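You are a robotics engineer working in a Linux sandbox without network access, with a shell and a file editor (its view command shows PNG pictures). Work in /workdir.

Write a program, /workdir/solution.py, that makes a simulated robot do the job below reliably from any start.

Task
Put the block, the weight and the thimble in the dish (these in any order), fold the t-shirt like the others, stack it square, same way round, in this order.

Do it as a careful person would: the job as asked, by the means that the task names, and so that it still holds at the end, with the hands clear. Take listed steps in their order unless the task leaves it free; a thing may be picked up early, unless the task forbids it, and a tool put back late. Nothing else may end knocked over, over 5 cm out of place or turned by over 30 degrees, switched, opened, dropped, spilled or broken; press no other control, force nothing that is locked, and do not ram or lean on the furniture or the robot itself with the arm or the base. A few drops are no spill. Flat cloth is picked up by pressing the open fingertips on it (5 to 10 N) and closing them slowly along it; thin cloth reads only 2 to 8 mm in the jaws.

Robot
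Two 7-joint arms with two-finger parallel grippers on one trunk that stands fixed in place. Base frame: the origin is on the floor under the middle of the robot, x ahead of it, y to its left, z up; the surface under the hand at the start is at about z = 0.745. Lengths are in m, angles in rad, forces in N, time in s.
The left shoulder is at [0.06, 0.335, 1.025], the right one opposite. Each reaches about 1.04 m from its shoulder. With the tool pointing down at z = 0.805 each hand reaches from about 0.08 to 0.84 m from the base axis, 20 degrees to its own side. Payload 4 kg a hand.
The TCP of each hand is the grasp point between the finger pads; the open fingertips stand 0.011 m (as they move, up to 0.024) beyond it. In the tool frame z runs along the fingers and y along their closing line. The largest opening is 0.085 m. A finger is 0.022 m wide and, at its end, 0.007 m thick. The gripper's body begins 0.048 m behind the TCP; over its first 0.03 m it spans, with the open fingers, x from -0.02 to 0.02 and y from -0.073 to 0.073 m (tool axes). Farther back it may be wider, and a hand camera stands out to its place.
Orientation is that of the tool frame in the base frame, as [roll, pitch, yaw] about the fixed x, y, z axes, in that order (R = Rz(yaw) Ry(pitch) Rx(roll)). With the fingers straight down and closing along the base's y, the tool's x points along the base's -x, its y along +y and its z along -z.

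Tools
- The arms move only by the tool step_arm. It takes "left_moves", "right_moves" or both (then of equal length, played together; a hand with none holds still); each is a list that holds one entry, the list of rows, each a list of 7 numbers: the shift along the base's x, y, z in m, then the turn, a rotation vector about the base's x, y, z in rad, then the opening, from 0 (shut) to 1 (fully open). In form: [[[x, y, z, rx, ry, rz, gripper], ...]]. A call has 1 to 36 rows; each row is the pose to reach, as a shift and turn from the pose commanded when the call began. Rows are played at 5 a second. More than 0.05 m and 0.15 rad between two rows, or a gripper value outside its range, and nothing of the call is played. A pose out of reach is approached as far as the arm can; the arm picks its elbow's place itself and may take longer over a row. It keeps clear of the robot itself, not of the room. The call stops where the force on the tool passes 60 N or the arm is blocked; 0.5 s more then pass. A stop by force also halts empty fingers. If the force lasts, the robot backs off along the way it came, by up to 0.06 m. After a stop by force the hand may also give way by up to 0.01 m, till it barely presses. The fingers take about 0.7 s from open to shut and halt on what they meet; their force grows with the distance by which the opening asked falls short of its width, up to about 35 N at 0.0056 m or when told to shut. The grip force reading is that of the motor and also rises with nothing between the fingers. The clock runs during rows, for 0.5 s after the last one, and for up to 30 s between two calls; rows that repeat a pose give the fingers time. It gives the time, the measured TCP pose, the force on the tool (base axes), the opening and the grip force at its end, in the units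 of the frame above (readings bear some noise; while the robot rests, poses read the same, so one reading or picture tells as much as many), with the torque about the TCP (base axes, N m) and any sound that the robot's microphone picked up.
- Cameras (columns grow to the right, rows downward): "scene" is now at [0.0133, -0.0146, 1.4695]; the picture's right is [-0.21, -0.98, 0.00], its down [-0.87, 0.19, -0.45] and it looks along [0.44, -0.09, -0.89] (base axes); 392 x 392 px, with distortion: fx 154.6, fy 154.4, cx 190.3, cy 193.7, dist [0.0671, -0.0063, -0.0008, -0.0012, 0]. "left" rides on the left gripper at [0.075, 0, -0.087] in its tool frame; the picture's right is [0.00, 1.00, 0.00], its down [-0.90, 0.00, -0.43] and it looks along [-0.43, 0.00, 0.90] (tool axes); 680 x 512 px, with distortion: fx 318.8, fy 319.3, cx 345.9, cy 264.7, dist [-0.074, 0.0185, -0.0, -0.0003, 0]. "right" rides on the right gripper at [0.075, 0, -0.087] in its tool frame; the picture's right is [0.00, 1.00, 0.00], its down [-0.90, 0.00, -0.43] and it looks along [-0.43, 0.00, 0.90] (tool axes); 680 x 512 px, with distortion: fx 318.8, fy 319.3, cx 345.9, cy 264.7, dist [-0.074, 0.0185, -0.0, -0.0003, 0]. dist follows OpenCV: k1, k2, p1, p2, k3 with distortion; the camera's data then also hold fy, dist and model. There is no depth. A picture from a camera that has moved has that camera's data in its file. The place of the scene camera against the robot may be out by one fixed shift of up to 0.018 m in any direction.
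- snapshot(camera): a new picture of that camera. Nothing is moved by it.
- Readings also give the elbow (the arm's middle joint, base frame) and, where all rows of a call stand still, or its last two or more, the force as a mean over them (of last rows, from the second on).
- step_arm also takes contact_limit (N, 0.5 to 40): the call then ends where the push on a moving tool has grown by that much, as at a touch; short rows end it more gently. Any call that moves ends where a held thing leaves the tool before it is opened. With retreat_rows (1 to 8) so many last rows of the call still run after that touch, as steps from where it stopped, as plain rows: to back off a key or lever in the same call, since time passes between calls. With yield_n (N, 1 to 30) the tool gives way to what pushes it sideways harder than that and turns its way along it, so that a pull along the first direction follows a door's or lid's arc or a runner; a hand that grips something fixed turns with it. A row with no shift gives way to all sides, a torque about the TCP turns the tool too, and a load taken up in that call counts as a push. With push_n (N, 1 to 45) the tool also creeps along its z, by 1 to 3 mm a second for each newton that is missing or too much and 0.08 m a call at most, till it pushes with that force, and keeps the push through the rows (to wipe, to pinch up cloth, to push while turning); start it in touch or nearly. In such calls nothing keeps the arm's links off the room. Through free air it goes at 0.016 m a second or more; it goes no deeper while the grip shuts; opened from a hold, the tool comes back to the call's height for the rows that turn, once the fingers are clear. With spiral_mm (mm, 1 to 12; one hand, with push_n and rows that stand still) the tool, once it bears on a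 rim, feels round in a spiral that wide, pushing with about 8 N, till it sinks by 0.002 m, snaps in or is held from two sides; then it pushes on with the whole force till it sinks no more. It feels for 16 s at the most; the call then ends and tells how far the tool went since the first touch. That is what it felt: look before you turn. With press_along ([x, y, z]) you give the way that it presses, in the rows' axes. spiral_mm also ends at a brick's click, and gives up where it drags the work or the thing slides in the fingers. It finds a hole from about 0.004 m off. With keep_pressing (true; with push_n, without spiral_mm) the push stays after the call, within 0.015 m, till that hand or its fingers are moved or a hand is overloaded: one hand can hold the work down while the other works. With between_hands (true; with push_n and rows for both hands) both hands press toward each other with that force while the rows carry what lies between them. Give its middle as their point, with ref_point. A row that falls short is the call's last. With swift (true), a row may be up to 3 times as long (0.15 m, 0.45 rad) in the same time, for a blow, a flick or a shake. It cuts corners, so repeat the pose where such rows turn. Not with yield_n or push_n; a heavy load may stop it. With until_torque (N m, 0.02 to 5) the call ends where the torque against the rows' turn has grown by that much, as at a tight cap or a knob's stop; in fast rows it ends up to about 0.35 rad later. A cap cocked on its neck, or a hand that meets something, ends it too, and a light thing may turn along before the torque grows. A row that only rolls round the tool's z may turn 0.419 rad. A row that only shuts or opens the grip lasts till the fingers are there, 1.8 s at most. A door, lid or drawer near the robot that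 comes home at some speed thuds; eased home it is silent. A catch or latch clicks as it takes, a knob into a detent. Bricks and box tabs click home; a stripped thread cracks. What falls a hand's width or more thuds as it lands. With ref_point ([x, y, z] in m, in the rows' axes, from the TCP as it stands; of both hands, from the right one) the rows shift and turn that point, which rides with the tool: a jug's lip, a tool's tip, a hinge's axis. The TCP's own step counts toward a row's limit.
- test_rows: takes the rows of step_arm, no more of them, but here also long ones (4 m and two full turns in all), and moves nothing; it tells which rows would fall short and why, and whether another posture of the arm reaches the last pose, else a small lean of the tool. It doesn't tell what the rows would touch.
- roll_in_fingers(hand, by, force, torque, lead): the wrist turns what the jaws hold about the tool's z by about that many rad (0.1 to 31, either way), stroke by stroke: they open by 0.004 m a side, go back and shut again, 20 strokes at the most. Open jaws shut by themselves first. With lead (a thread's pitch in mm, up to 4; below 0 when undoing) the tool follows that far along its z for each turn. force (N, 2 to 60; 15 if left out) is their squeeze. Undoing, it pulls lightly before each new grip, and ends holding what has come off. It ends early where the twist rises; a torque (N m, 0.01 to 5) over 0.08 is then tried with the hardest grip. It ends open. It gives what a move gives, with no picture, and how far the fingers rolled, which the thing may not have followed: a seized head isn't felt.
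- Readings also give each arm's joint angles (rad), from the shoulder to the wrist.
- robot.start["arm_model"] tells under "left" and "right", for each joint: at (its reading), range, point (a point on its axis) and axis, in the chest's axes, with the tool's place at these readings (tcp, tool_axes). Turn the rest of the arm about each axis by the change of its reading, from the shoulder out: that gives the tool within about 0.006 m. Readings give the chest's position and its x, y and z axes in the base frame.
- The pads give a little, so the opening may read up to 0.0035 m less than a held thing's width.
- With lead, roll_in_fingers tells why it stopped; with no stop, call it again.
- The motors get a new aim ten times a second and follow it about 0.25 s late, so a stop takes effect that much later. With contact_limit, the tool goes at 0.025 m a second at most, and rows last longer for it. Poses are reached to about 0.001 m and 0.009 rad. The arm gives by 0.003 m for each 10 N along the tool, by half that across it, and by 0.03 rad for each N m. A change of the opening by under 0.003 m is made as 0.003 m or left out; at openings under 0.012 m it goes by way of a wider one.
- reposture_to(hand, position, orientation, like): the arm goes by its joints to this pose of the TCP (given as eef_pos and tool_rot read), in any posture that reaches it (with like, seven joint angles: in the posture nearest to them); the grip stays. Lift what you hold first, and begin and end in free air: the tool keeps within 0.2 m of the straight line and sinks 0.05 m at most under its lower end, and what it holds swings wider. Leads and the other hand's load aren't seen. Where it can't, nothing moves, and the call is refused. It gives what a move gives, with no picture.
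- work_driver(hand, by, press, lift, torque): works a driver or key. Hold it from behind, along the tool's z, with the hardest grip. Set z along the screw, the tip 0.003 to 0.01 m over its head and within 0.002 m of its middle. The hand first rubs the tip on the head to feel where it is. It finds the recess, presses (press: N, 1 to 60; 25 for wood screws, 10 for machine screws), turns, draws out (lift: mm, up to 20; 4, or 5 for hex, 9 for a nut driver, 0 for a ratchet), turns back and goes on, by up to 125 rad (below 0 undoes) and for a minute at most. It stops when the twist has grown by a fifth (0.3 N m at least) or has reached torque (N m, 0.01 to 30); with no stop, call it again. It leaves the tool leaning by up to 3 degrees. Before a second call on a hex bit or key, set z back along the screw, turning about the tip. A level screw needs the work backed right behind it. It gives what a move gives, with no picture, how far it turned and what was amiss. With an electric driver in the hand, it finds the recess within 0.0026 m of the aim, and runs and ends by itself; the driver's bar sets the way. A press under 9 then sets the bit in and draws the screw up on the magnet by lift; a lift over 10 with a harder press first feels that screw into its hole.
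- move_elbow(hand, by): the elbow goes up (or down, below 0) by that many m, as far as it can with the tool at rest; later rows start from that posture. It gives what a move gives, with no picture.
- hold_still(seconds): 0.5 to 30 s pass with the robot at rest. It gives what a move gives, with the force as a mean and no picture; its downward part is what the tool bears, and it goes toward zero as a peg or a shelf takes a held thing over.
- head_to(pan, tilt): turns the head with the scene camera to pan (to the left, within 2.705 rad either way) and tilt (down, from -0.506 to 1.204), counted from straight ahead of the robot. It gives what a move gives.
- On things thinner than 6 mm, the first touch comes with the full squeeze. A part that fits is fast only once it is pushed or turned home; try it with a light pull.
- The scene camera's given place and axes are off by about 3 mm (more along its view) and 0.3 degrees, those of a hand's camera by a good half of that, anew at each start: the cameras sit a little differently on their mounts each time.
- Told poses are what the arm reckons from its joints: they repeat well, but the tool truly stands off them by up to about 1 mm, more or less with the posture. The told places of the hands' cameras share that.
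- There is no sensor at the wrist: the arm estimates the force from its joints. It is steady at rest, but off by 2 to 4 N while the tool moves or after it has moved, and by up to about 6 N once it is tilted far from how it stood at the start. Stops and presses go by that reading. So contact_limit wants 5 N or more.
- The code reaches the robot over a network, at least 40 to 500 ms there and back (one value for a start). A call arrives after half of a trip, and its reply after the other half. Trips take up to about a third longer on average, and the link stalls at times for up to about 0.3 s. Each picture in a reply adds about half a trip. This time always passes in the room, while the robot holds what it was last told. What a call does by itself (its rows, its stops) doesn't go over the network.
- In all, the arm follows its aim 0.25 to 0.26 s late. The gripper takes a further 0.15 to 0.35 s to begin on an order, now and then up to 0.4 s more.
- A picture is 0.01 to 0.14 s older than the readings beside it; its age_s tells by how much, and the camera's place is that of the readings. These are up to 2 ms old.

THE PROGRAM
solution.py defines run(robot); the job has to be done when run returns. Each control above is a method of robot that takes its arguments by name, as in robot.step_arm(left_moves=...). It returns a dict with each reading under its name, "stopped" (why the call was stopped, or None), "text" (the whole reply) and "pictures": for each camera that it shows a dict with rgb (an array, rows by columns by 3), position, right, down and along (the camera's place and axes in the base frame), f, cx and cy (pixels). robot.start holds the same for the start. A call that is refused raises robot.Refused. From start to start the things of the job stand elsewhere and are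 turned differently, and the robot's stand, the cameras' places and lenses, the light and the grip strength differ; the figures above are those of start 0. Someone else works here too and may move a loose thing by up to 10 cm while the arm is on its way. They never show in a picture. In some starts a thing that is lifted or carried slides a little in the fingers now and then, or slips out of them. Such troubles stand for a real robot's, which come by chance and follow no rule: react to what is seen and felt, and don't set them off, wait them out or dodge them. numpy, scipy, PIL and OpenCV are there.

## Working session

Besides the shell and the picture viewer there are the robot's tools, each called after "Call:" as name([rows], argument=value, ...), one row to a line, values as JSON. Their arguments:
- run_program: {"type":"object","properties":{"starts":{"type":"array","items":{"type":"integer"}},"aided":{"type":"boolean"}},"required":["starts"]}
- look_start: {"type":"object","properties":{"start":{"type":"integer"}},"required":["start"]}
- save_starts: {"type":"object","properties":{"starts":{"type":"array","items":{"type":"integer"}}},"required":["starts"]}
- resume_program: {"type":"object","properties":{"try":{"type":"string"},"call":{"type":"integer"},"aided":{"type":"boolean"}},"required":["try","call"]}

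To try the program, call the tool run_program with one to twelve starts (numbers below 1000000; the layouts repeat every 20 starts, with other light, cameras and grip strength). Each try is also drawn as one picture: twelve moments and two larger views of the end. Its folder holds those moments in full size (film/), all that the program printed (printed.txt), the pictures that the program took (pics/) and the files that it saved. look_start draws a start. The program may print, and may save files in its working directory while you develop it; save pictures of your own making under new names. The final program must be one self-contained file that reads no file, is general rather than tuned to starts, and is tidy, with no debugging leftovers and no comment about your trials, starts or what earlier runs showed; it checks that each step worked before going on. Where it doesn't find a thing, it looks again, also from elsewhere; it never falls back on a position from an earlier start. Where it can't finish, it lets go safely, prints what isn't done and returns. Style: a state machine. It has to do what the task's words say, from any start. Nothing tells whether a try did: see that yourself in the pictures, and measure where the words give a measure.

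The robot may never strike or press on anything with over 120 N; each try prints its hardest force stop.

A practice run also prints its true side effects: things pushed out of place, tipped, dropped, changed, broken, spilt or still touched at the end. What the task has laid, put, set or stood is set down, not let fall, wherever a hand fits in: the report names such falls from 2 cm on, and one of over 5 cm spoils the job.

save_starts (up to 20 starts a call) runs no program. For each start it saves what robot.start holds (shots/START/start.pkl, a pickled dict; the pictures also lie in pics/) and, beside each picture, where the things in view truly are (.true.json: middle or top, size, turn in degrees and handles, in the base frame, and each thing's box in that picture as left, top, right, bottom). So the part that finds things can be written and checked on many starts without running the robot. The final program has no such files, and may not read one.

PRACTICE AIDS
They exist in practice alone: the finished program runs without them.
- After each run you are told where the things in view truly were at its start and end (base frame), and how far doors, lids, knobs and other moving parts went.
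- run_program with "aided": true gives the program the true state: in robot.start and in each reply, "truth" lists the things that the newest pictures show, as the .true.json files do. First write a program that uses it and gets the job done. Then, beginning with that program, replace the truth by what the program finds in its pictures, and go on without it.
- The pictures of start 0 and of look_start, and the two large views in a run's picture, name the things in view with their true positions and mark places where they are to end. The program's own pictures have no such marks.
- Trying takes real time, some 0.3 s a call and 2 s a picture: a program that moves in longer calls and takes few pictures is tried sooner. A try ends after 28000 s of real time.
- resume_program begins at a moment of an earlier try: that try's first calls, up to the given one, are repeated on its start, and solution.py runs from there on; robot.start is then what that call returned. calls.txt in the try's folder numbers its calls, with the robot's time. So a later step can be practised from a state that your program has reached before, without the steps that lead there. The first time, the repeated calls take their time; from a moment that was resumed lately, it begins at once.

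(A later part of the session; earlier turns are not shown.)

View /workdir/tmp/m_scene.png

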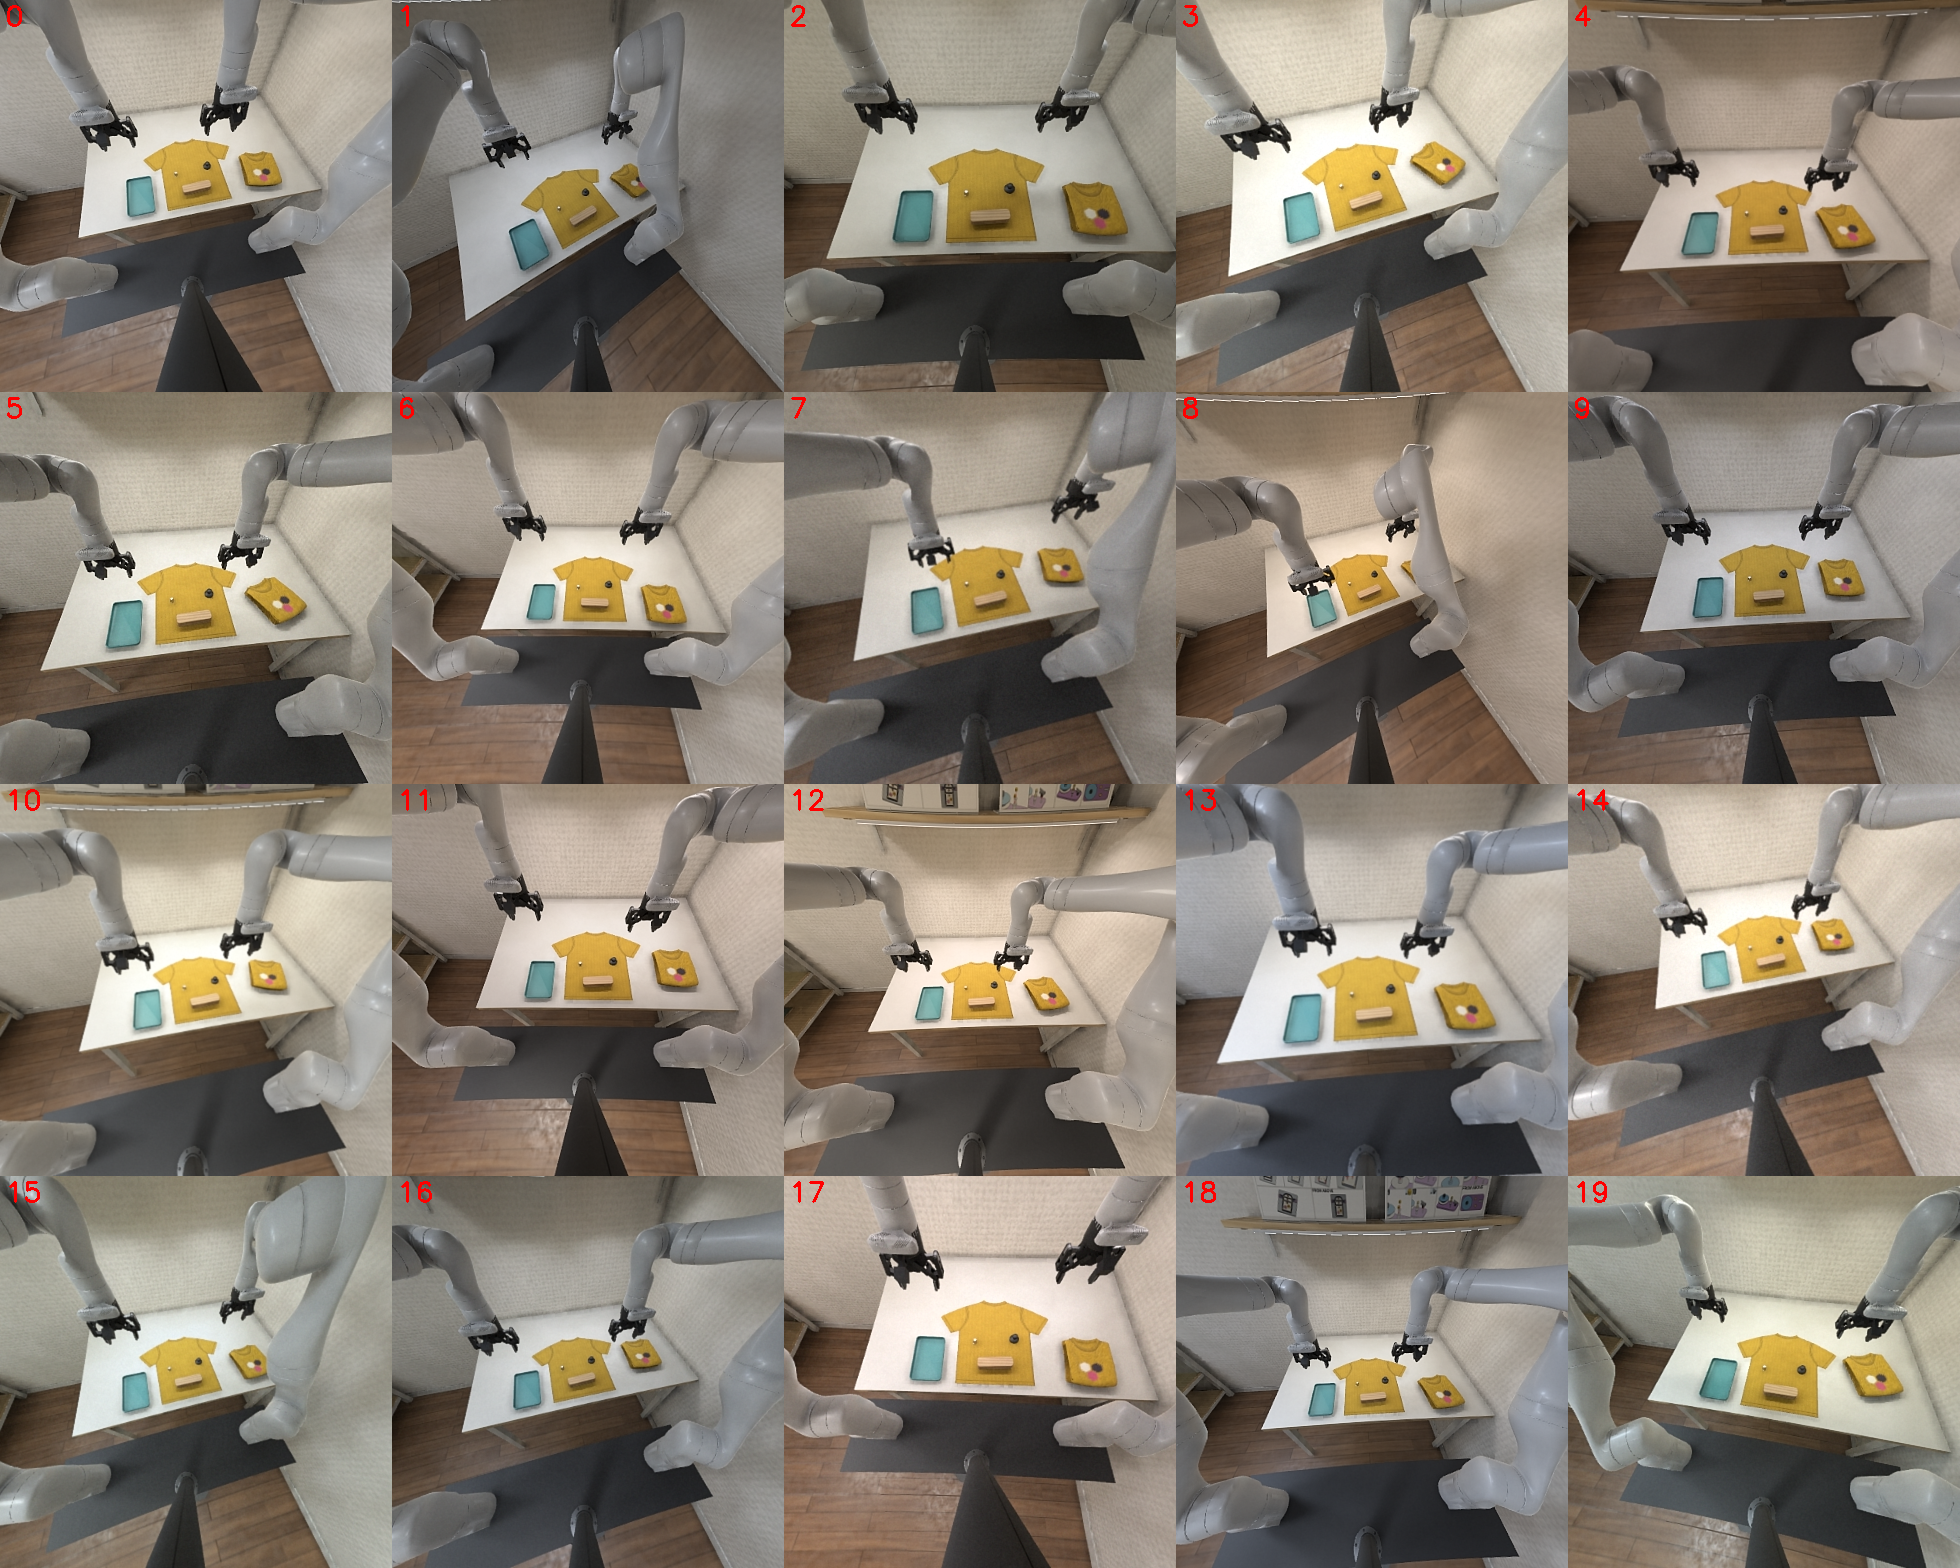

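View /workdir/tmp/m_right.png

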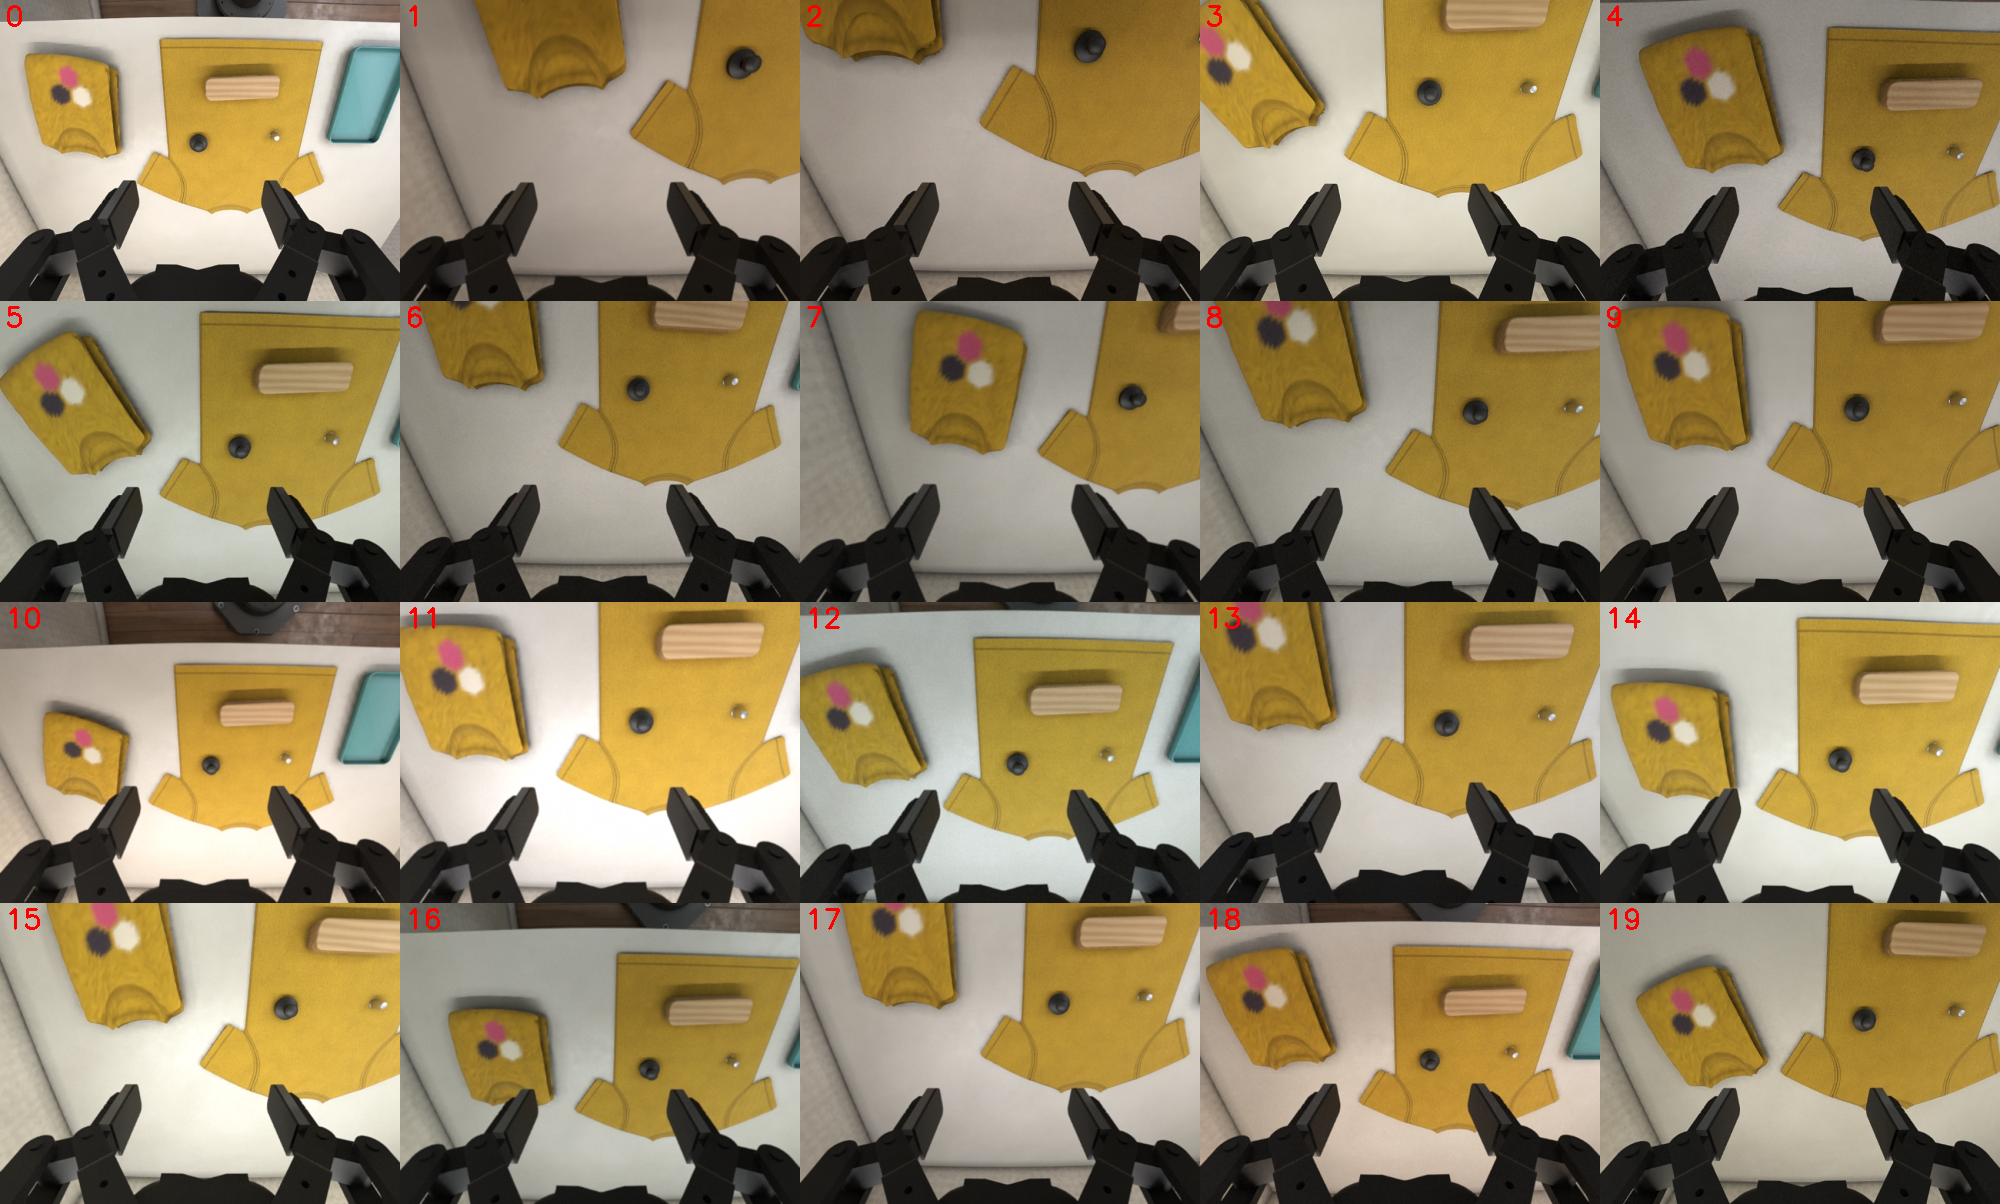

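View /workdir/tmp/m_left.png

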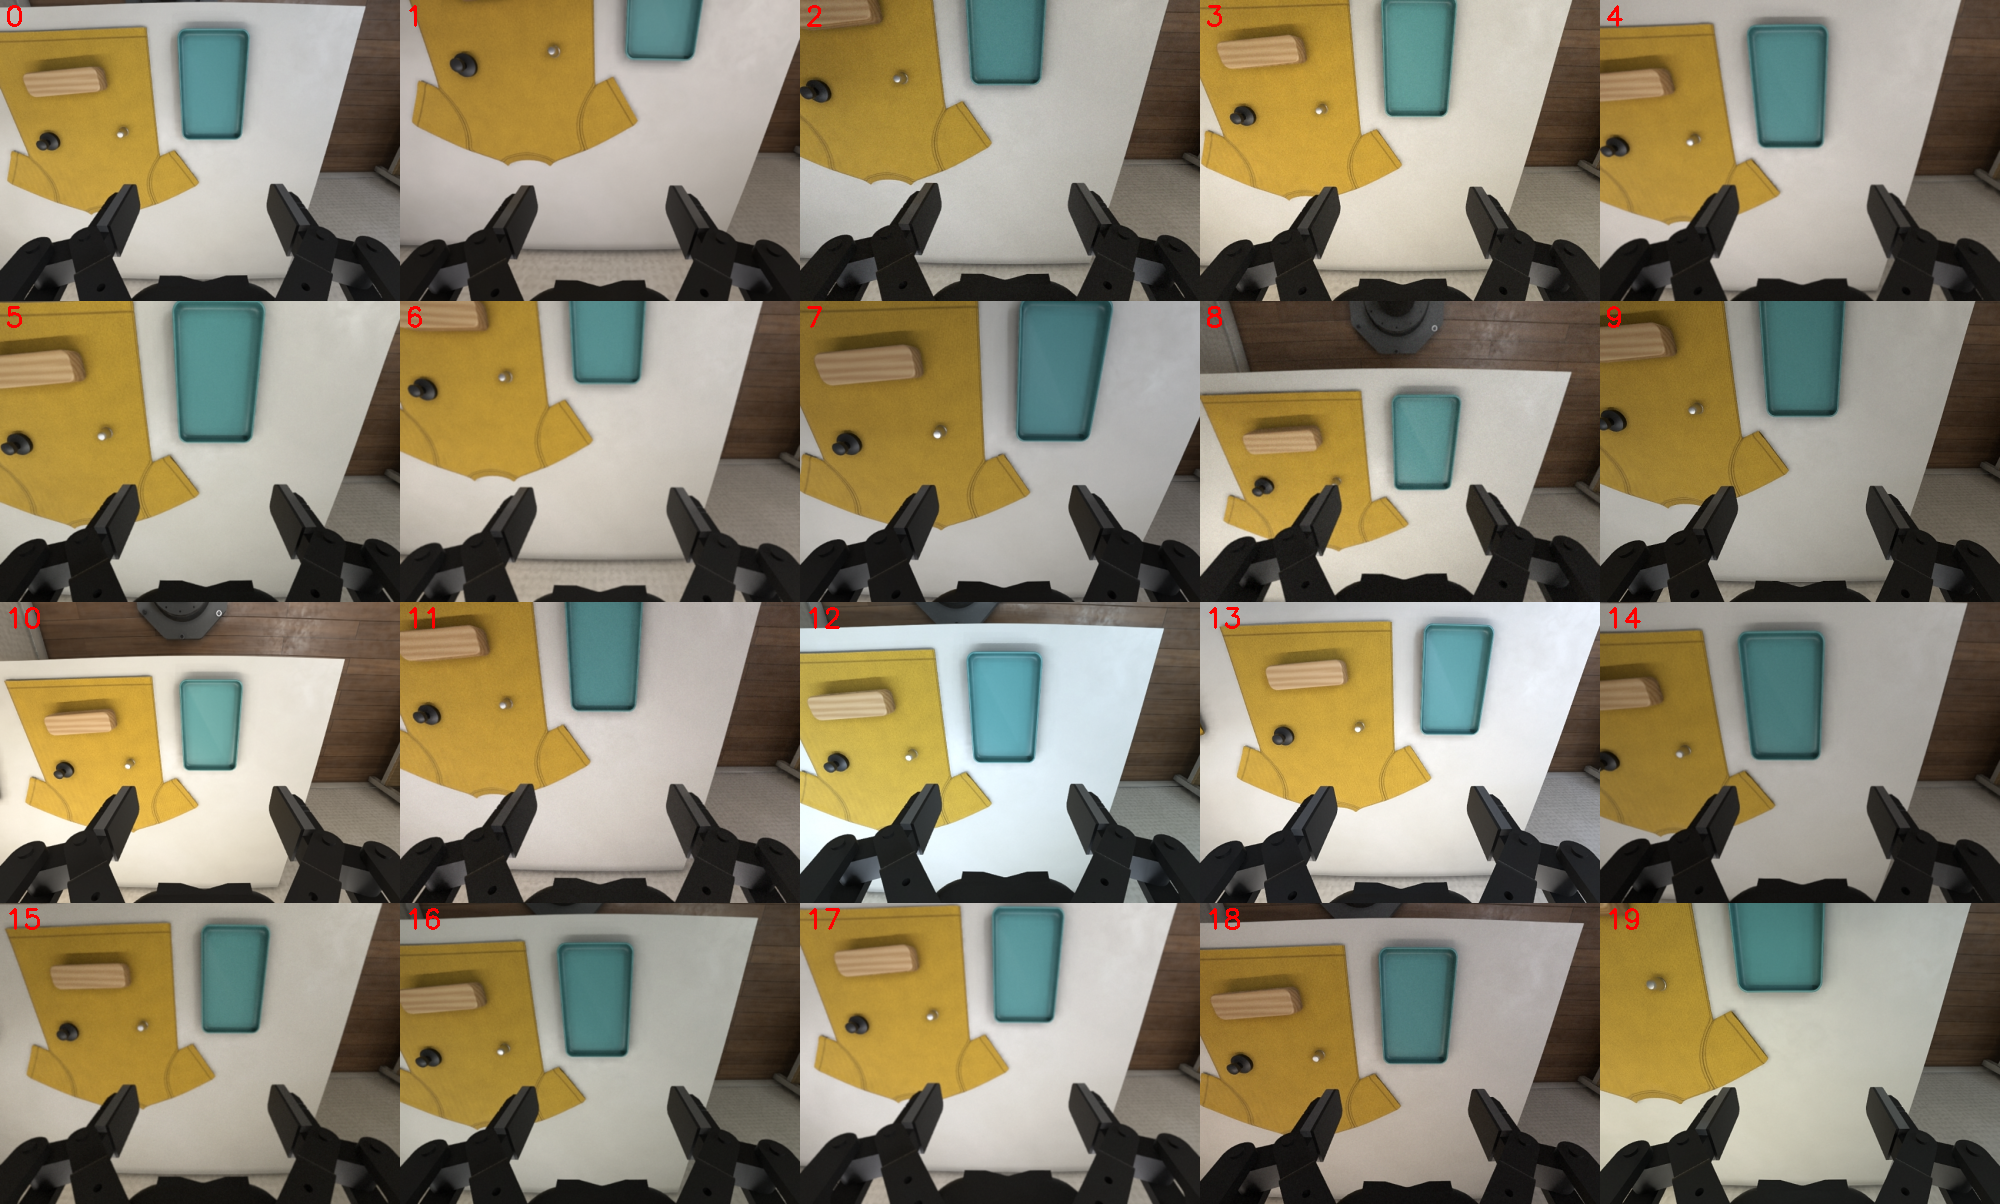

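```bash
cd /workdir; cat > tmp/tr.py <<'E'
import json,pickle
for i in range(20):
    s=pickle.load(open(f'shots/{i}/start.pkl','rb'))
    print('==',i,'L',s['left_eef_pos'],'R',s['right_eef_pos'],s['chest position'],s['head pan, tilt'])
    seen=set()
    for c in ['scene','left','right']:
        for t in json.load(open(f'shots/{i}/pics/000_{c}.true.json'))['things']:
            t.pop('box',None)
            k=json.dumps(t)
            if k in seen or 'top' in t: continue
            seen.add(k)
            if 'corners' in t: print('  ',t['name'],t['centre'],[c[:2] for c in t['own_corners']],t['neck'][:2])
            else: print('  ',t['name'],t['centre'],t['size'],t['yaw'])
E
python3 tmp/tr.py
```

```text
== 0 L [0.4331, 0.1547, 1.0616] R [0.4152, -0.1979, 1.0825] [-0.0, 0.0001, 1.0247] [-0.209, 1.107]
   block [0.377, -0.117, 0.766] [0.15, 0.045, 0.035] -87.0
   weight [0.507, -0.207, 0.765] [0.044, 0.044, 0.036] 90.0
   thimble [0.487, -0.025, 0.761] [0.021, 0.021, 0.024] 93.0
   yellow t-shirt [0.518, -0.117, 0.747] [[0.287, -0.283], [0.287, 0.05], [0.633, 0.136], [0.633, -0.369]] [0.721, -0.117]
   dish [0.397, 0.173, 0.755] [0.13, 0.21, 0.02] -90.0
   folded yellow t-shirt [0.424, -0.479, 0.776] [0.189, 0.229, 0.021] -98.0
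   folded yellow t-shirt [0.434, -0.482, 0.755] [0.189, 0.229, 0.021] -100.0
== 1 L [0.5426, -0.0339, 1.0646] R [0.5387, -0.5245, 0.9805] [-0.0001, 0.0, 1.0248] [-0.534, 0.974]
   block [0.327, -0.217, 0.766] [0.15, 0.045, 0.035] -87.0
   weight [0.457, -0.307, 0.765] [0.044, 0.044, 0.036] 90.0
   thimble [0.437, -0.127, 0.761] [0.021, 0.021, 0.024] 90.0
   yellow t-shirt [0.468, -0.217, 0.747] [[0.237, -0.384], [0.237, -0.051], [0.583, 0.035], [0.583, -0.469]] [0.671, -0.217]
   folded yellow t-shirt [0.392, -0.597, 0.776] [0.189, 0.229, 0.021] -80.0
   folded yellow t-shirt [0.403, -0.585, 0.755] [0.189, 0.229, 0.021] -83.0
   dish [0.347, 0.073, 0.755] [0.13, 0.21, 0.02] -90.0
== 2 L [0.497, 0.2211, 1.0418] R [0.5589, -0.2853, 0.9783] [0.0001, 0.0002, 1.0247] [-0.023, 1.061]
   block [0.327, -0.067, 0.766] [0.15, 0.045, 0.035] -87.0
   weight [0.457, -0.157, 0.765] [0.044, 0.044, 0.036] 90.0
   thimble [0.438, 0.024, 0.761] [0.021, 0.021, 0.024] 101.0
   yellow t-shirt [0.468, -0.067, 0.747] [[0.237, -0.233], [0.236, 0.1], [0.583, 0.186], [0.583, -0.319]] [0.671, -0.067]
   dish [0.347, 0.223, 0.755] [0.13, 0.21, 0.02] -90.0
   folded yellow t-shirt [0.361, -0.462, 0.776] [0.189, 0.229, 0.021] -93.0
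   folded yellow t-shirt [0.371, -0.461, 0.755] [0.189, 0.229, 0.021] -95.0
== 3 L [0.4362, 0.1459, 1.062] R [0.4817, -0.2519, 1.0144] [0.0, -0.0001, 1.0248] [-0.3, 1.108]
   block [0.327, -0.117, 0.766] [0.15, 0.045, 0.035] -87.0
   weight [0.449, -0.206, 0.765] [0.044, 0.044, 0.036] 87.0
   thimble [0.437, -0.027, 0.761] [0.021, 0.021, 0.024] 90.0
   yellow t-shirt [0.468, -0.117, 0.747] [[0.237, -0.284], [0.237, 0.049], [0.583, 0.135], [0.583, -0.369]] [0.671, -0.117]
   dish [0.347, 0.173, 0.755] [0.13, 0.21, 0.02] -90.0
   folded yellow t-shirt [0.428, -0.522, 0.776] [0.189, 0.229, 0.021] -64.0
   folded yellow t-shirt [0.434, -0.517, 0.755] [0.189, 0.229, 0.021] -66.0
== 4 L [0.5308, 0.2478, 1.0199] R [0.5164, -0.2684, 0.9899] [0.0002, 0.0002, 1.0248] [-0.042, 0.806]
   block [0.477, -0.067, 0.766] [0.15, 0.045, 0.035] -87.0
   weight [0.602, -0.155, 0.765] [0.044, 0.044, 0.036] 89.0
   thimble [0.586, 0.024, 0.761] [0.021, 0.021, 0.024] 91.0
   yellow t-shirt [0.618, -0.067, 0.747] [[0.387, -0.234], [0.387, 0.099], [0.733, 0.185], [0.733, -0.319]] [0.821, -0.067]
   folded yellow t-shirt [0.504, -0.412, 0.776] [0.189, 0.229, 0.021] -81.0
   folded yellow t-shirt [0.516, -0.401, 0.755] [0.189, 0.229, 0.021] -84.0
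   dish [0.497, 0.223, 0.755] [0.13, 0.21, 0.02] -90.0
== 5 L [0.5036, 0.2025, 0.9899] R [0.4937, -0.2268, 1.0019] [0.0, -0.0002, 1.0247] [-0.119, 0.892]
   block [0.427, -0.067, 0.766] [0.15, 0.045, 0.035] -87.0
   weight [0.557, -0.157, 0.765] [0.044, 0.044, 0.036] 90.0
   thimble [0.537, 0.023, 0.761] [0.021, 0.021, 0.024] 90.0
   yellow t-shirt [0.568, -0.067, 0.747] [[0.337, -0.233], [0.336, 0.1], [0.683, 0.186], [0.683, -0.319]] [0.771, -0.067]
   dish [0.447, 0.223, 0.755] [0.13, 0.21, 0.02] -90.0
   folded yellow t-shirt [0.489, -0.449, 0.776] [0.189, 0.229, 0.021] -65.0
   folded yellow t-shirt [0.496, -0.443, 0.755] [0.189, 0.229, 0.021] -68.0
== 6 L [0.4988, 0.2159, 1.063] R [0.4951, -0.2253, 1.0495] [0.0001, -0.0, 1.0249] [0.01, 1.038]
   block [0.332, -0.068, 0.766] [0.15, 0.045, 0.035] -91.0
   weight [0.457, -0.157, 0.765] [0.044, 0.044, 0.036] 90.0
   thimble [0.437, 0.023, 0.761] [0.021, 0.021, 0.024] 90.0
   yellow t-shirt [0.468, -0.067, 0.747] [[0.237, -0.233], [0.236, 0.1], [0.583, 0.186], [0.583, -0.319]] [0.671, -0.067]
   dish [0.347, 0.223, 0.755] [0.13, 0.21, 0.02] -90.0
   folded yellow t-shirt [0.34, -0.43, 0.776] [0.189, 0.229, 0.021] -91.0
   folded yellow t-shirt [0.35, -0.428, 0.755] [0.189, 0.229, 0.021] -94.0
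== 7 L [0.4583, 0.0367, 0.9872] R [0.5361, -0.4961, 1.0243] [-0.0, -0.0001, 1.0248] [-0.218, 1.004]
   block [0.377, -0.167, 0.766] [0.15, 0.045, 0.035] -87.0
   weight [0.51, -0.258, 0.765] [0.044, 0.044, 0.036] 89.0
   thimble [0.487, -0.077, 0.761] [0.021, 0.021, 0.024] 90.0
   yellow t-shirt [0.518, -0.167, 0.747] [[0.287, -0.333], [0.287, 0.0], [0.633, 0.086], [0.633, -0.419]] [0.721, -0.167]
   dish [0.397, 0.123, 0.755] [0.13, 0.21, 0.02] -90.0
   folded yellow t-shirt [0.502, -0.568, 0.776] [0.189, 0.229, 0.021] -102.0
   folded yellow t-shirt [0.511, -0.569, 0.755] [0.189, 0.229, 0.021] -105.0
== 8 L [0.3751, 0.0303, 1.0296] R [0.5554, -0.4367, 1.0024] [-0.0, 0.0, 1.0247] [-0.396, 0.983]
   block [0.427, -0.217, 0.766] [0.15, 0.045, 0.035] -87.0
   weight [0.55, -0.308, 0.765] [0.044, 0.044, 0.036] 91.0
   thimble [0.537, -0.127, 0.761] [0.021, 0.021, 0.024] 90.0
   yellow t-shirt [0.568, -0.217, 0.747] [[0.337, -0.383], [0.337, -0.05], [0.683, 0.036], [0.683, -0.469]] [0.771, -0.217]
   dish [0.447, 0.073, 0.755] [0.13, 0.21, 0.02] -90.0
   folded yellow t-shirt [0.458, -0.605, 0.776] [0.189, 0.229, 0.021] -84.0
   folded yellow t-shirt [0.47, -0.596, 0.755] [0.189, 0.229, 0.021] -86.0
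== 9 L [0.4952, 0.224, 1.019] R [0.5192, -0.2529, 0.9999] [0.0001, -0.0001, 1.0247] [-0.051, 1.047]
   block [0.377, -0.067, 0.766] [0.15, 0.045, 0.035] -87.0
   weight [0.507, -0.157, 0.765] [0.044, 0.044, 0.036] 90.0
   thimble [0.487, 0.023, 0.761] [0.021, 0.021, 0.024] 90.0
   yellow t-shirt [0.518, -0.067, 0.747] [[0.287, -0.233], [0.286, 0.1], [0.633, 0.186], [0.633, -0.319]] [0.721, -0.067]
   dish [0.397, 0.223, 0.755] [0.13, 0.21, 0.02] -90.0
   folded yellow t-shirt [0.47, -0.442, 0.776] [0.189, 0.229, 0.021] -92.0
   folded yellow t-shirt [0.48, -0.441, 0.755] [0.189, 0.229, 0.021] -94.0
== 10 L [0.4468, 0.1079, 1.0834] R [0.4694, -0.2738, 1.0676] [-0.0001, -0.0, 1.0247] [-0.188, 0.85]
   block [0.477, -0.167, 0.766] [0.15, 0.045, 0.035] -87.0
   weight [0.607, -0.257, 0.765] [0.044, 0.044, 0.036] 90.0
   thimble [0.587, -0.077, 0.761] [0.021, 0.021, 0.024] 90.0
   yellow t-shirt [0.618, -0.167, 0.747] [[0.387, -0.333], [0.387, 0.0], [0.733, 0.086], [0.733, -0.419]] [0.821, -0.167]
   dish [0.497, 0.123, 0.755] [0.13, 0.21, 0.02] -90.0
   folded yellow t-shirt [0.595, -0.56, 0.776] [0.189, 0.229, 0.021] -108.0
   folded yellow t-shirt [0.604, -0.558, 0.755] [0.189, 0.229, 0.021] -111.0
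== 11 L [0.4959, 0.2222, 1.0559] R [0.4944, -0.226, 1.0039] [-0.0001, 0.0002, 1.0248] [0.01, 1.073]
   block [0.377, -0.067, 0.766] [0.15, 0.045, 0.035] -87.0
   weight [0.507, -0.157, 0.765] [0.044, 0.044, 0.036] 90.0
   thimble [0.487, 0.023, 0.761] [0.021, 0.021, 0.024] 90.0
   yellow t-shirt [0.518, -0.067, 0.747] [[0.287, -0.233], [0.286, 0.1], [0.633, 0.186], [0.633, -0.319]] [0.721, -0.067]
   dish [0.397, 0.223, 0.755] [0.13, 0.21, 0.02] -90.0
   folded yellow t-shirt [0.466, -0.462, 0.776] [0.189, 0.229, 0.021] -92.0
   folded yellow t-shirt [0.476, -0.461, 0.755] [0.189, 0.229, 0.021] -94.0
== 12 L [0.4965, 0.2225, 1.0287] R [0.5112, -0.1849, 1.0037] [-0.0001, -0.0001, 1.0247] [-0.033, 0.86]
   block [0.477, -0.067, 0.766] [0.15, 0.045, 0.035] -87.0
   weight [0.607, -0.157, 0.765] [0.044, 0.044, 0.036] 90.0
   thimble [0.587, 0.023, 0.761] [0.021, 0.021, 0.024] 90.0
   yellow t-shirt [0.618, -0.067, 0.747] [[0.387, -0.233], [0.386, 0.1], [0.733, 0.186], [0.733, -0.319]] [0.821, -0.067]
   dish [0.497, 0.223, 0.755] [0.13, 0.21, 0.02] -90.0
   folded yellow t-shirt [0.537, -0.447, 0.776] [0.189, 0.229, 0.021] -80.0
   folded yellow t-shirt [0.548, -0.435, 0.755] [0.189, 0.229, 0.021] -83.0
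== 13 L [0.4436, 0.1201, 1.0733] R [0.4904, -0.2344, 0.9937] [0.0001, -0.0002, 1.0247] [-0.073, 0.909]
   block [0.377, -0.067, 0.766] [0.15, 0.045, 0.035] -87.0
   weight [0.507, -0.157, 0.765] [0.044, 0.044, 0.036] 90.0
   thimble [0.487, 0.023, 0.761] [0.021, 0.021, 0.024] 90.0
   yellow t-shirt [0.518, -0.067, 0.747] [[0.287, -0.233], [0.286, 0.1], [0.633, 0.186], [0.633, -0.319]] [0.721, -0.067]
   folded yellow t-shirt [0.402, -0.447, 0.776] [0.189, 0.229, 0.021] -89.0
   folded yellow t-shirt [0.412, -0.443, 0.755] [0.189, 0.229, 0.021] -92.0
   dish [0.397, 0.223, 0.755] [0.13, 0.21, 0.02] -90.0
== 14 L [0.5201, 0.157, 0.9936] R [0.5304, -0.3221, 0.9845] [0.0001, 0.0, 1.0246] [-0.218, 1.073]
   block [0.477, -0.167, 0.766] [0.15, 0.045, 0.035] -87.0
   weight [0.61, -0.254, 0.765] [0.044, 0.044, 0.036] 89.0
   thimble [0.587, -0.077, 0.761] [0.021, 0.021, 0.024] 90.0
   yellow t-shirt [0.618, -0.167, 0.747] [[0.387, -0.333], [0.387, 0.0], [0.733, 0.086], [0.733, -0.419]] [0.821, -0.167]
   dish [0.497, 0.123, 0.755] [0.13, 0.21, 0.02] -90.0
   folded yellow t-shirt [0.581, -0.546, 0.776] [0.189, 0.229, 0.021] -94.0
   folded yellow t-shirt [0.591, -0.547, 0.755] [0.189, 0.229, 0.021] -97.0
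== 15 L [0.4456, 0.1128, 1.0827] R [0.5081, -0.3672, 1.0268] [-0.0, -0.0, 1.0248] [-0.246, 1.014]
   block [0.378, -0.116, 0.766] [0.15, 0.045, 0.035] -90.0
   weight [0.5, -0.209, 0.765] [0.044, 0.044, 0.036] 91.0
   thimble [0.487, -0.027, 0.761] [0.021, 0.021, 0.024] 90.0
   yellow t-shirt [0.518, -0.117, 0.747] [[0.287, -0.284], [0.287, 0.049], [0.633, 0.135], [0.633, -0.369]] [0.721, -0.117]
   folded yellow t-shirt [0.421, -0.509, 0.776] [0.189, 0.229, 0.021] -83.0
   folded yellow t-shirt [0.433, -0.5, 0.755] [0.189, 0.229, 0.021] -85.0
   dish [0.397, 0.173, 0.755] [0.13, 0.21, 0.02] -90.0
== 16 L [0.5101, 0.1868, 1.0325] R [0.4878, -0.3068, 1.0214] [0.0001, -0.0001, 1.0246] [-0.236, 0.942]
   block [0.477, -0.117, 0.766] [0.15, 0.045, 0.035] -87.0
   weight [0.607, -0.207, 0.765] [0.044, 0.044, 0.036] 90.0
   thimble [0.587, -0.027, 0.761] [0.021, 0.021, 0.024] 90.0
   yellow t-shirt [0.618, -0.117, 0.747] [[0.387, -0.284], [0.387, 0.049], [0.733, 0.135], [0.733, -0.369]] [0.821, -0.117]
   dish [0.497, 0.173, 0.755] [0.13, 0.21, 0.02] -90.0
   folded yellow t-shirt [0.586, -0.51, 0.776] [0.189, 0.229, 0.021] -92.0
   folded yellow t-shirt [0.596, -0.509, 0.755] [0.189, 0.229, 0.021] -95.0
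== 17 L [0.4227, 0.1815, 1.0725] R [0.4707, -0.2717, 1.0624] [-0.0001, -0.0002, 1.0248] [0.035, 1.18]
   block [0.327, -0.067, 0.766] [0.15, 0.045, 0.035] -87.0
   weight [0.457, -0.157, 0.765] [0.044, 0.044, 0.036] 90.0
   thimble [0.437, 0.023, 0.761] [0.021, 0.021, 0.024] 90.0
   yellow t-shirt [0.468, -0.067, 0.747] [[0.237, -0.233], [0.236, 0.1], [0.583, 0.186], [0.583, -0.319]] [0.671, -0.067]
   dish [0.347, 0.223, 0.755] [0.13, 0.21, 0.02] -90.0
   folded yellow t-shirt [0.349, -0.456, 0.776] [0.189, 0.229, 0.021] -92.0
   folded yellow t-shirt [0.359, -0.456, 0.755] [0.189, 0.229, 0.021] -95.0
== 18 L [0.5054, 0.1998, 1.0175] R [0.4995, -0.2145, 1.0357] [-0.0001, 0.0, 1.0249] [-0.058, 0.824]
   block [0.477, -0.067, 0.766] [0.15, 0.045, 0.035] -87.0
   weight [0.607, -0.157, 0.765] [0.044, 0.044, 0.036] 90.0
   thimble [0.587, 0.023, 0.761] [0.021, 0.021, 0.024] 90.0
   yellow t-shirt [0.618, -0.067, 0.747] [[0.387, -0.233], [0.386, 0.1], [0.733, 0.186], [0.733, -0.319]] [0.821, -0.067]
   dish [0.497, 0.223, 0.755] [0.13, 0.21, 0.02] -90.0
   folded yellow t-shirt [0.504, -0.464, 0.776] [0.189, 0.229, 0.021] -81.0
   folded yellow t-shirt [0.515, -0.453, 0.755] [0.189, 0.229, 0.021] -83.0
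== 19 L [0.5465, 0.3089, 0.9811] R [0.4949, -0.225, 1.0236] [-0.0001, 0.0, 1.0247] [0.171, 1.018]
   block [0.371, -0.015, 0.766] [0.15, 0.045, 0.035] -90.0
   weight [0.507, -0.107, 0.765] [0.044, 0.044, 0.036] 90.0
   thimble [0.487, 0.073, 0.761] [0.021, 0.021, 0.024] 90.0
   yellow t-shirt [0.518, -0.017, 0.747] [[0.287, -0.183], [0.286, 0.15], [0.633, 0.236], [0.633, -0.269]] [0.721, -0.017]
   dish [0.397, 0.273, 0.755] [0.13, 0.21, 0.02] -90.0
   folded yellow t-shirt [0.533, -0.417, 0.776] [0.189, 0.229, 0.021] -72.0
   folded yellow t-shirt [0.542, -0.407, 0.755] [0.189, 0.229, 0.021] -75.0
```

```bash
cd /workdir; cat > tmp/geo.py <<'E'
import numpy as np, cv2
def project(pic, P):
    P=np.asarray(P,float)-np.asarray(pic['position'])
    x=P@np.asarray(pic['right']); y=P@np.asarray(pic['down']); z=P@np.asarray(pic['along'])
    z=np.where(z>1e-3,z,np.nan)
    x=x/z; y=y/z
    k1,k2,p1,p2,k3=pic.get('dist',[0]*5)
    r2=x*x+y*y
    d=1+r2*(k1+r2*(k2+r2*k3))
    u=x*d+2*p1*x*y+p2*(r2+2*x*x); v=y*d+p1*(r2+2*y*y)+2*p2*x*y
    return np.stack([pic['f']*u+pic['cx'],pic.get('fy',pic['f'])*v+pic['cy']],-1)
def ortho(pic,z,x0,x1,y0,y1,res=0.001):
    xs=np.arange(x1,x0,-res); ys=np.arange(y1,y0,-res)
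    X,Y=np.meshgrid(xs,ys,indexing='ij')
    uv=np.nan_to_num(project(pic,np.stack([X,Y,np.full_like(X,z)],-1)),nan=-9).astype(np.float32)
    return cv2.remap(np.ascontiguousarray(pic['rgb']),uv[...,0],uv[...,1],cv2.INTER_CUBIC)
def grid(im,x0,x1,y0,y1,res,step=0.05):
    im=im.copy()
    for x in np.arange(np.ceil(x0/step)*step,x1,step):
        r=int(round((x1-x)/res)); cv2.line(im,(0,r),(12,r),(255,0,0),1); cv2.putText(im,f'{x:.2f}',(14,r+4),0,0.4,(255,0,0),1)
        for y in np.arange(np.ceil(y0/step)*step,y1,step):
            c=int(round((y1-y)/res)); cv2.circle(im,(c,r),1,(255,0,0),-1)
    for y in np.arange(np.ceil(y0/step)*step,y1,step):
        c=int(round((y1-y)/res)); cv2.putText(im,f'{y:.2f}',(c-18,12),0,0.4,(255,0,0),1)
    return im
E
python3 -c "
import sys; sys.path.insert(0,'tmp')
from geo import *
import pickle
s=pickle.load(open('shots/0/start.pkl','rb'))
b=(0.2,0.85,-0.7,0.3)
im=grid(ortho(s['pictures']['right'],0.748,*b,0.0007),*b,0.0007)
cv2.imwrite('tmp/a.png',im[:,:,::-1])
s=pickle.load(open('shots/7/start.pkl','rb'))
b=(0.33,0.68,-0.74,-0.4)
im=grid(ortho(s['pictures']['right'],0.783,*b,0.0004),*b,0.0004)
cv2.imwrite('tmp/b.png',im[:,:,::-1])
"
```

```text
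(no output)
```

View /workdir/tmp/a.png

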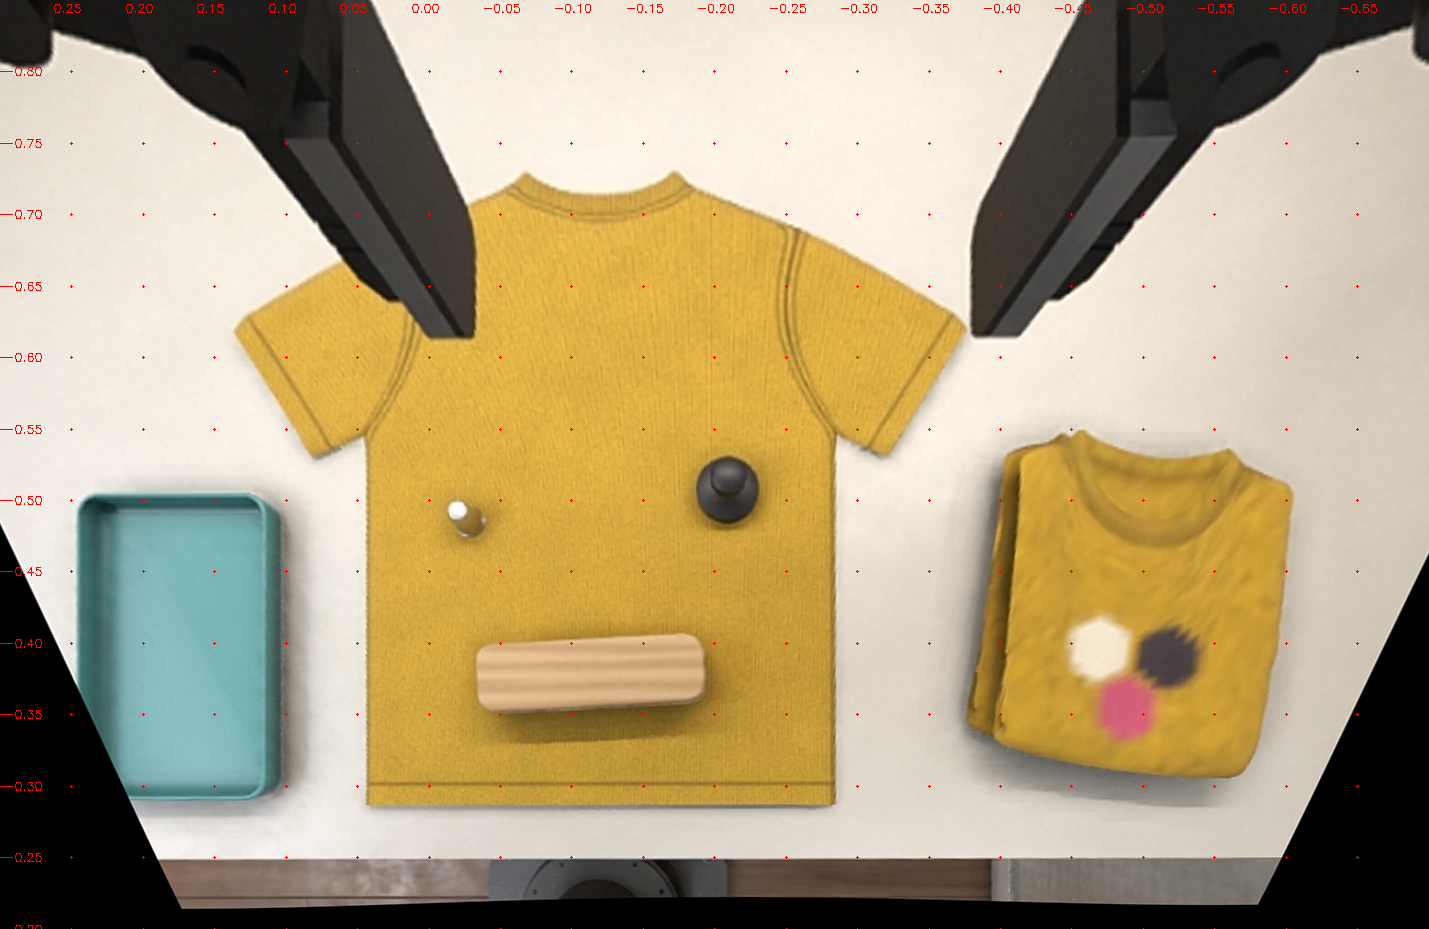

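View /workdir/tmp/b.png

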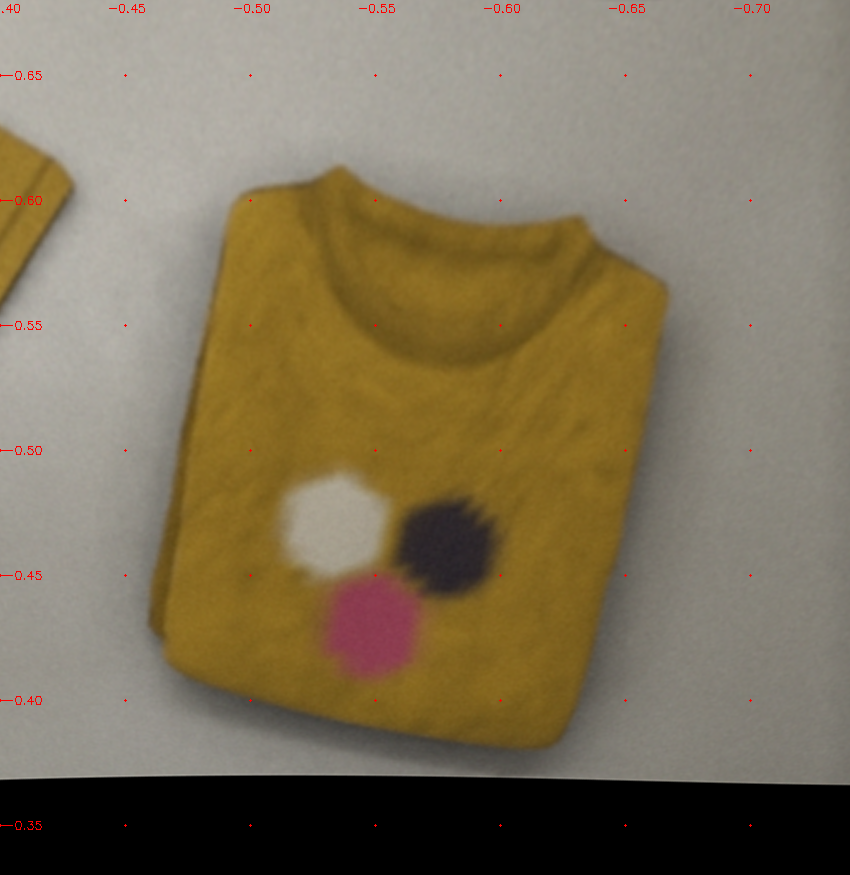

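Call:
look_start(start=10)

```text
time_s: 0.0
left_eef_pos: [0.4468, 0.1079, 1.0834]
left_tool_rot: [-3.14, 0.002, -3.14]
left_contact_force: [0.0, 0.0, 0.0]
left_wrist_torque: [0.0, 0.0, 0.0]
left_grip_width: 0.0853
left_grasp_force: 0.1
left_joint angles: [0.223, 0.356, -0.442, 1.337, 0.148, 1.478, 2.487]
left_elbow: [0.2021, 0.3038, 1.4201]
right_eef_pos: [0.4694, -0.2738, 1.0676]
right_tool_rot: [-3.141, 0.0, -3.14]
right_contact_force: [0.0, 0.0, 0.0]
right_wrist_torque: [0.0, 0.0, 0.0]
right_grip_width: 0.0853
right_grasp_force: 0.0
right_joint angles: [-0.668, 0.572, -1.37, 1.471, 0.56, 1.545, 2.461]
right_elbow: [0.2291, -0.476, 1.3821]
chest position: [-0.0001, -0.0, 1.0247]
chest axes: [[1.0, 0.0004, 0.0], [-0.0004, 1.0, 0.0], [0.0, 0.0, 1.0]]
head pan, tilt: [-0.188, 0.85]
pictures: runs/002_start10/pics/000_scene.png, runs/002_start10/pics/000_right.png, runs/002_start10/pics/000_left.png
```

View /workdir/runs/002_start10/pics/000_right.png

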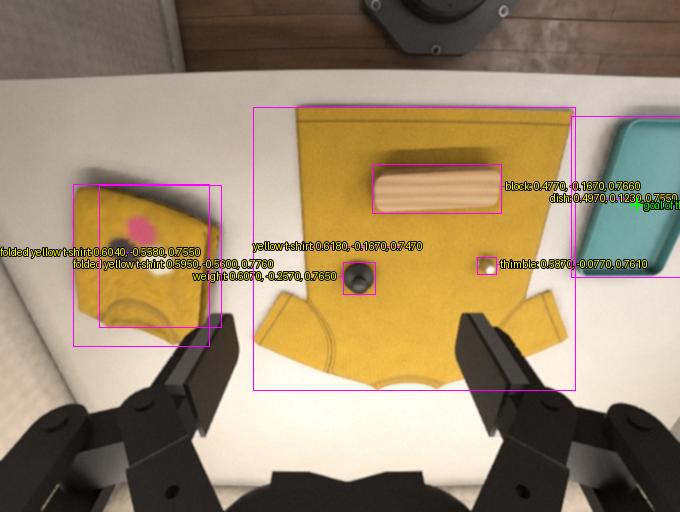

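```bash
cd /workdir; ls -R runs; python3 -c "
import sys; sys.path.insert(0,'tmp')
from geo import *
import pickle
s=pickle.load(open('shots/10/start.pkl','rb'))
b=(0.1,1.3,-1.0,0.8)
im=grid(ortho(s['pictures']['scene'],0.745,*b,0.0015),*b,0.0015,0.1)
cv2.imwrite('tmp/a.png',im[:,:,::-1])
"
```

```text
runs:
002_start10

runs/002_start10:
pics

runs/002_start10/pics:
000_left.json
000_left.png
000_right.json
000_right.png
000_scene.json
000_scene.png
```

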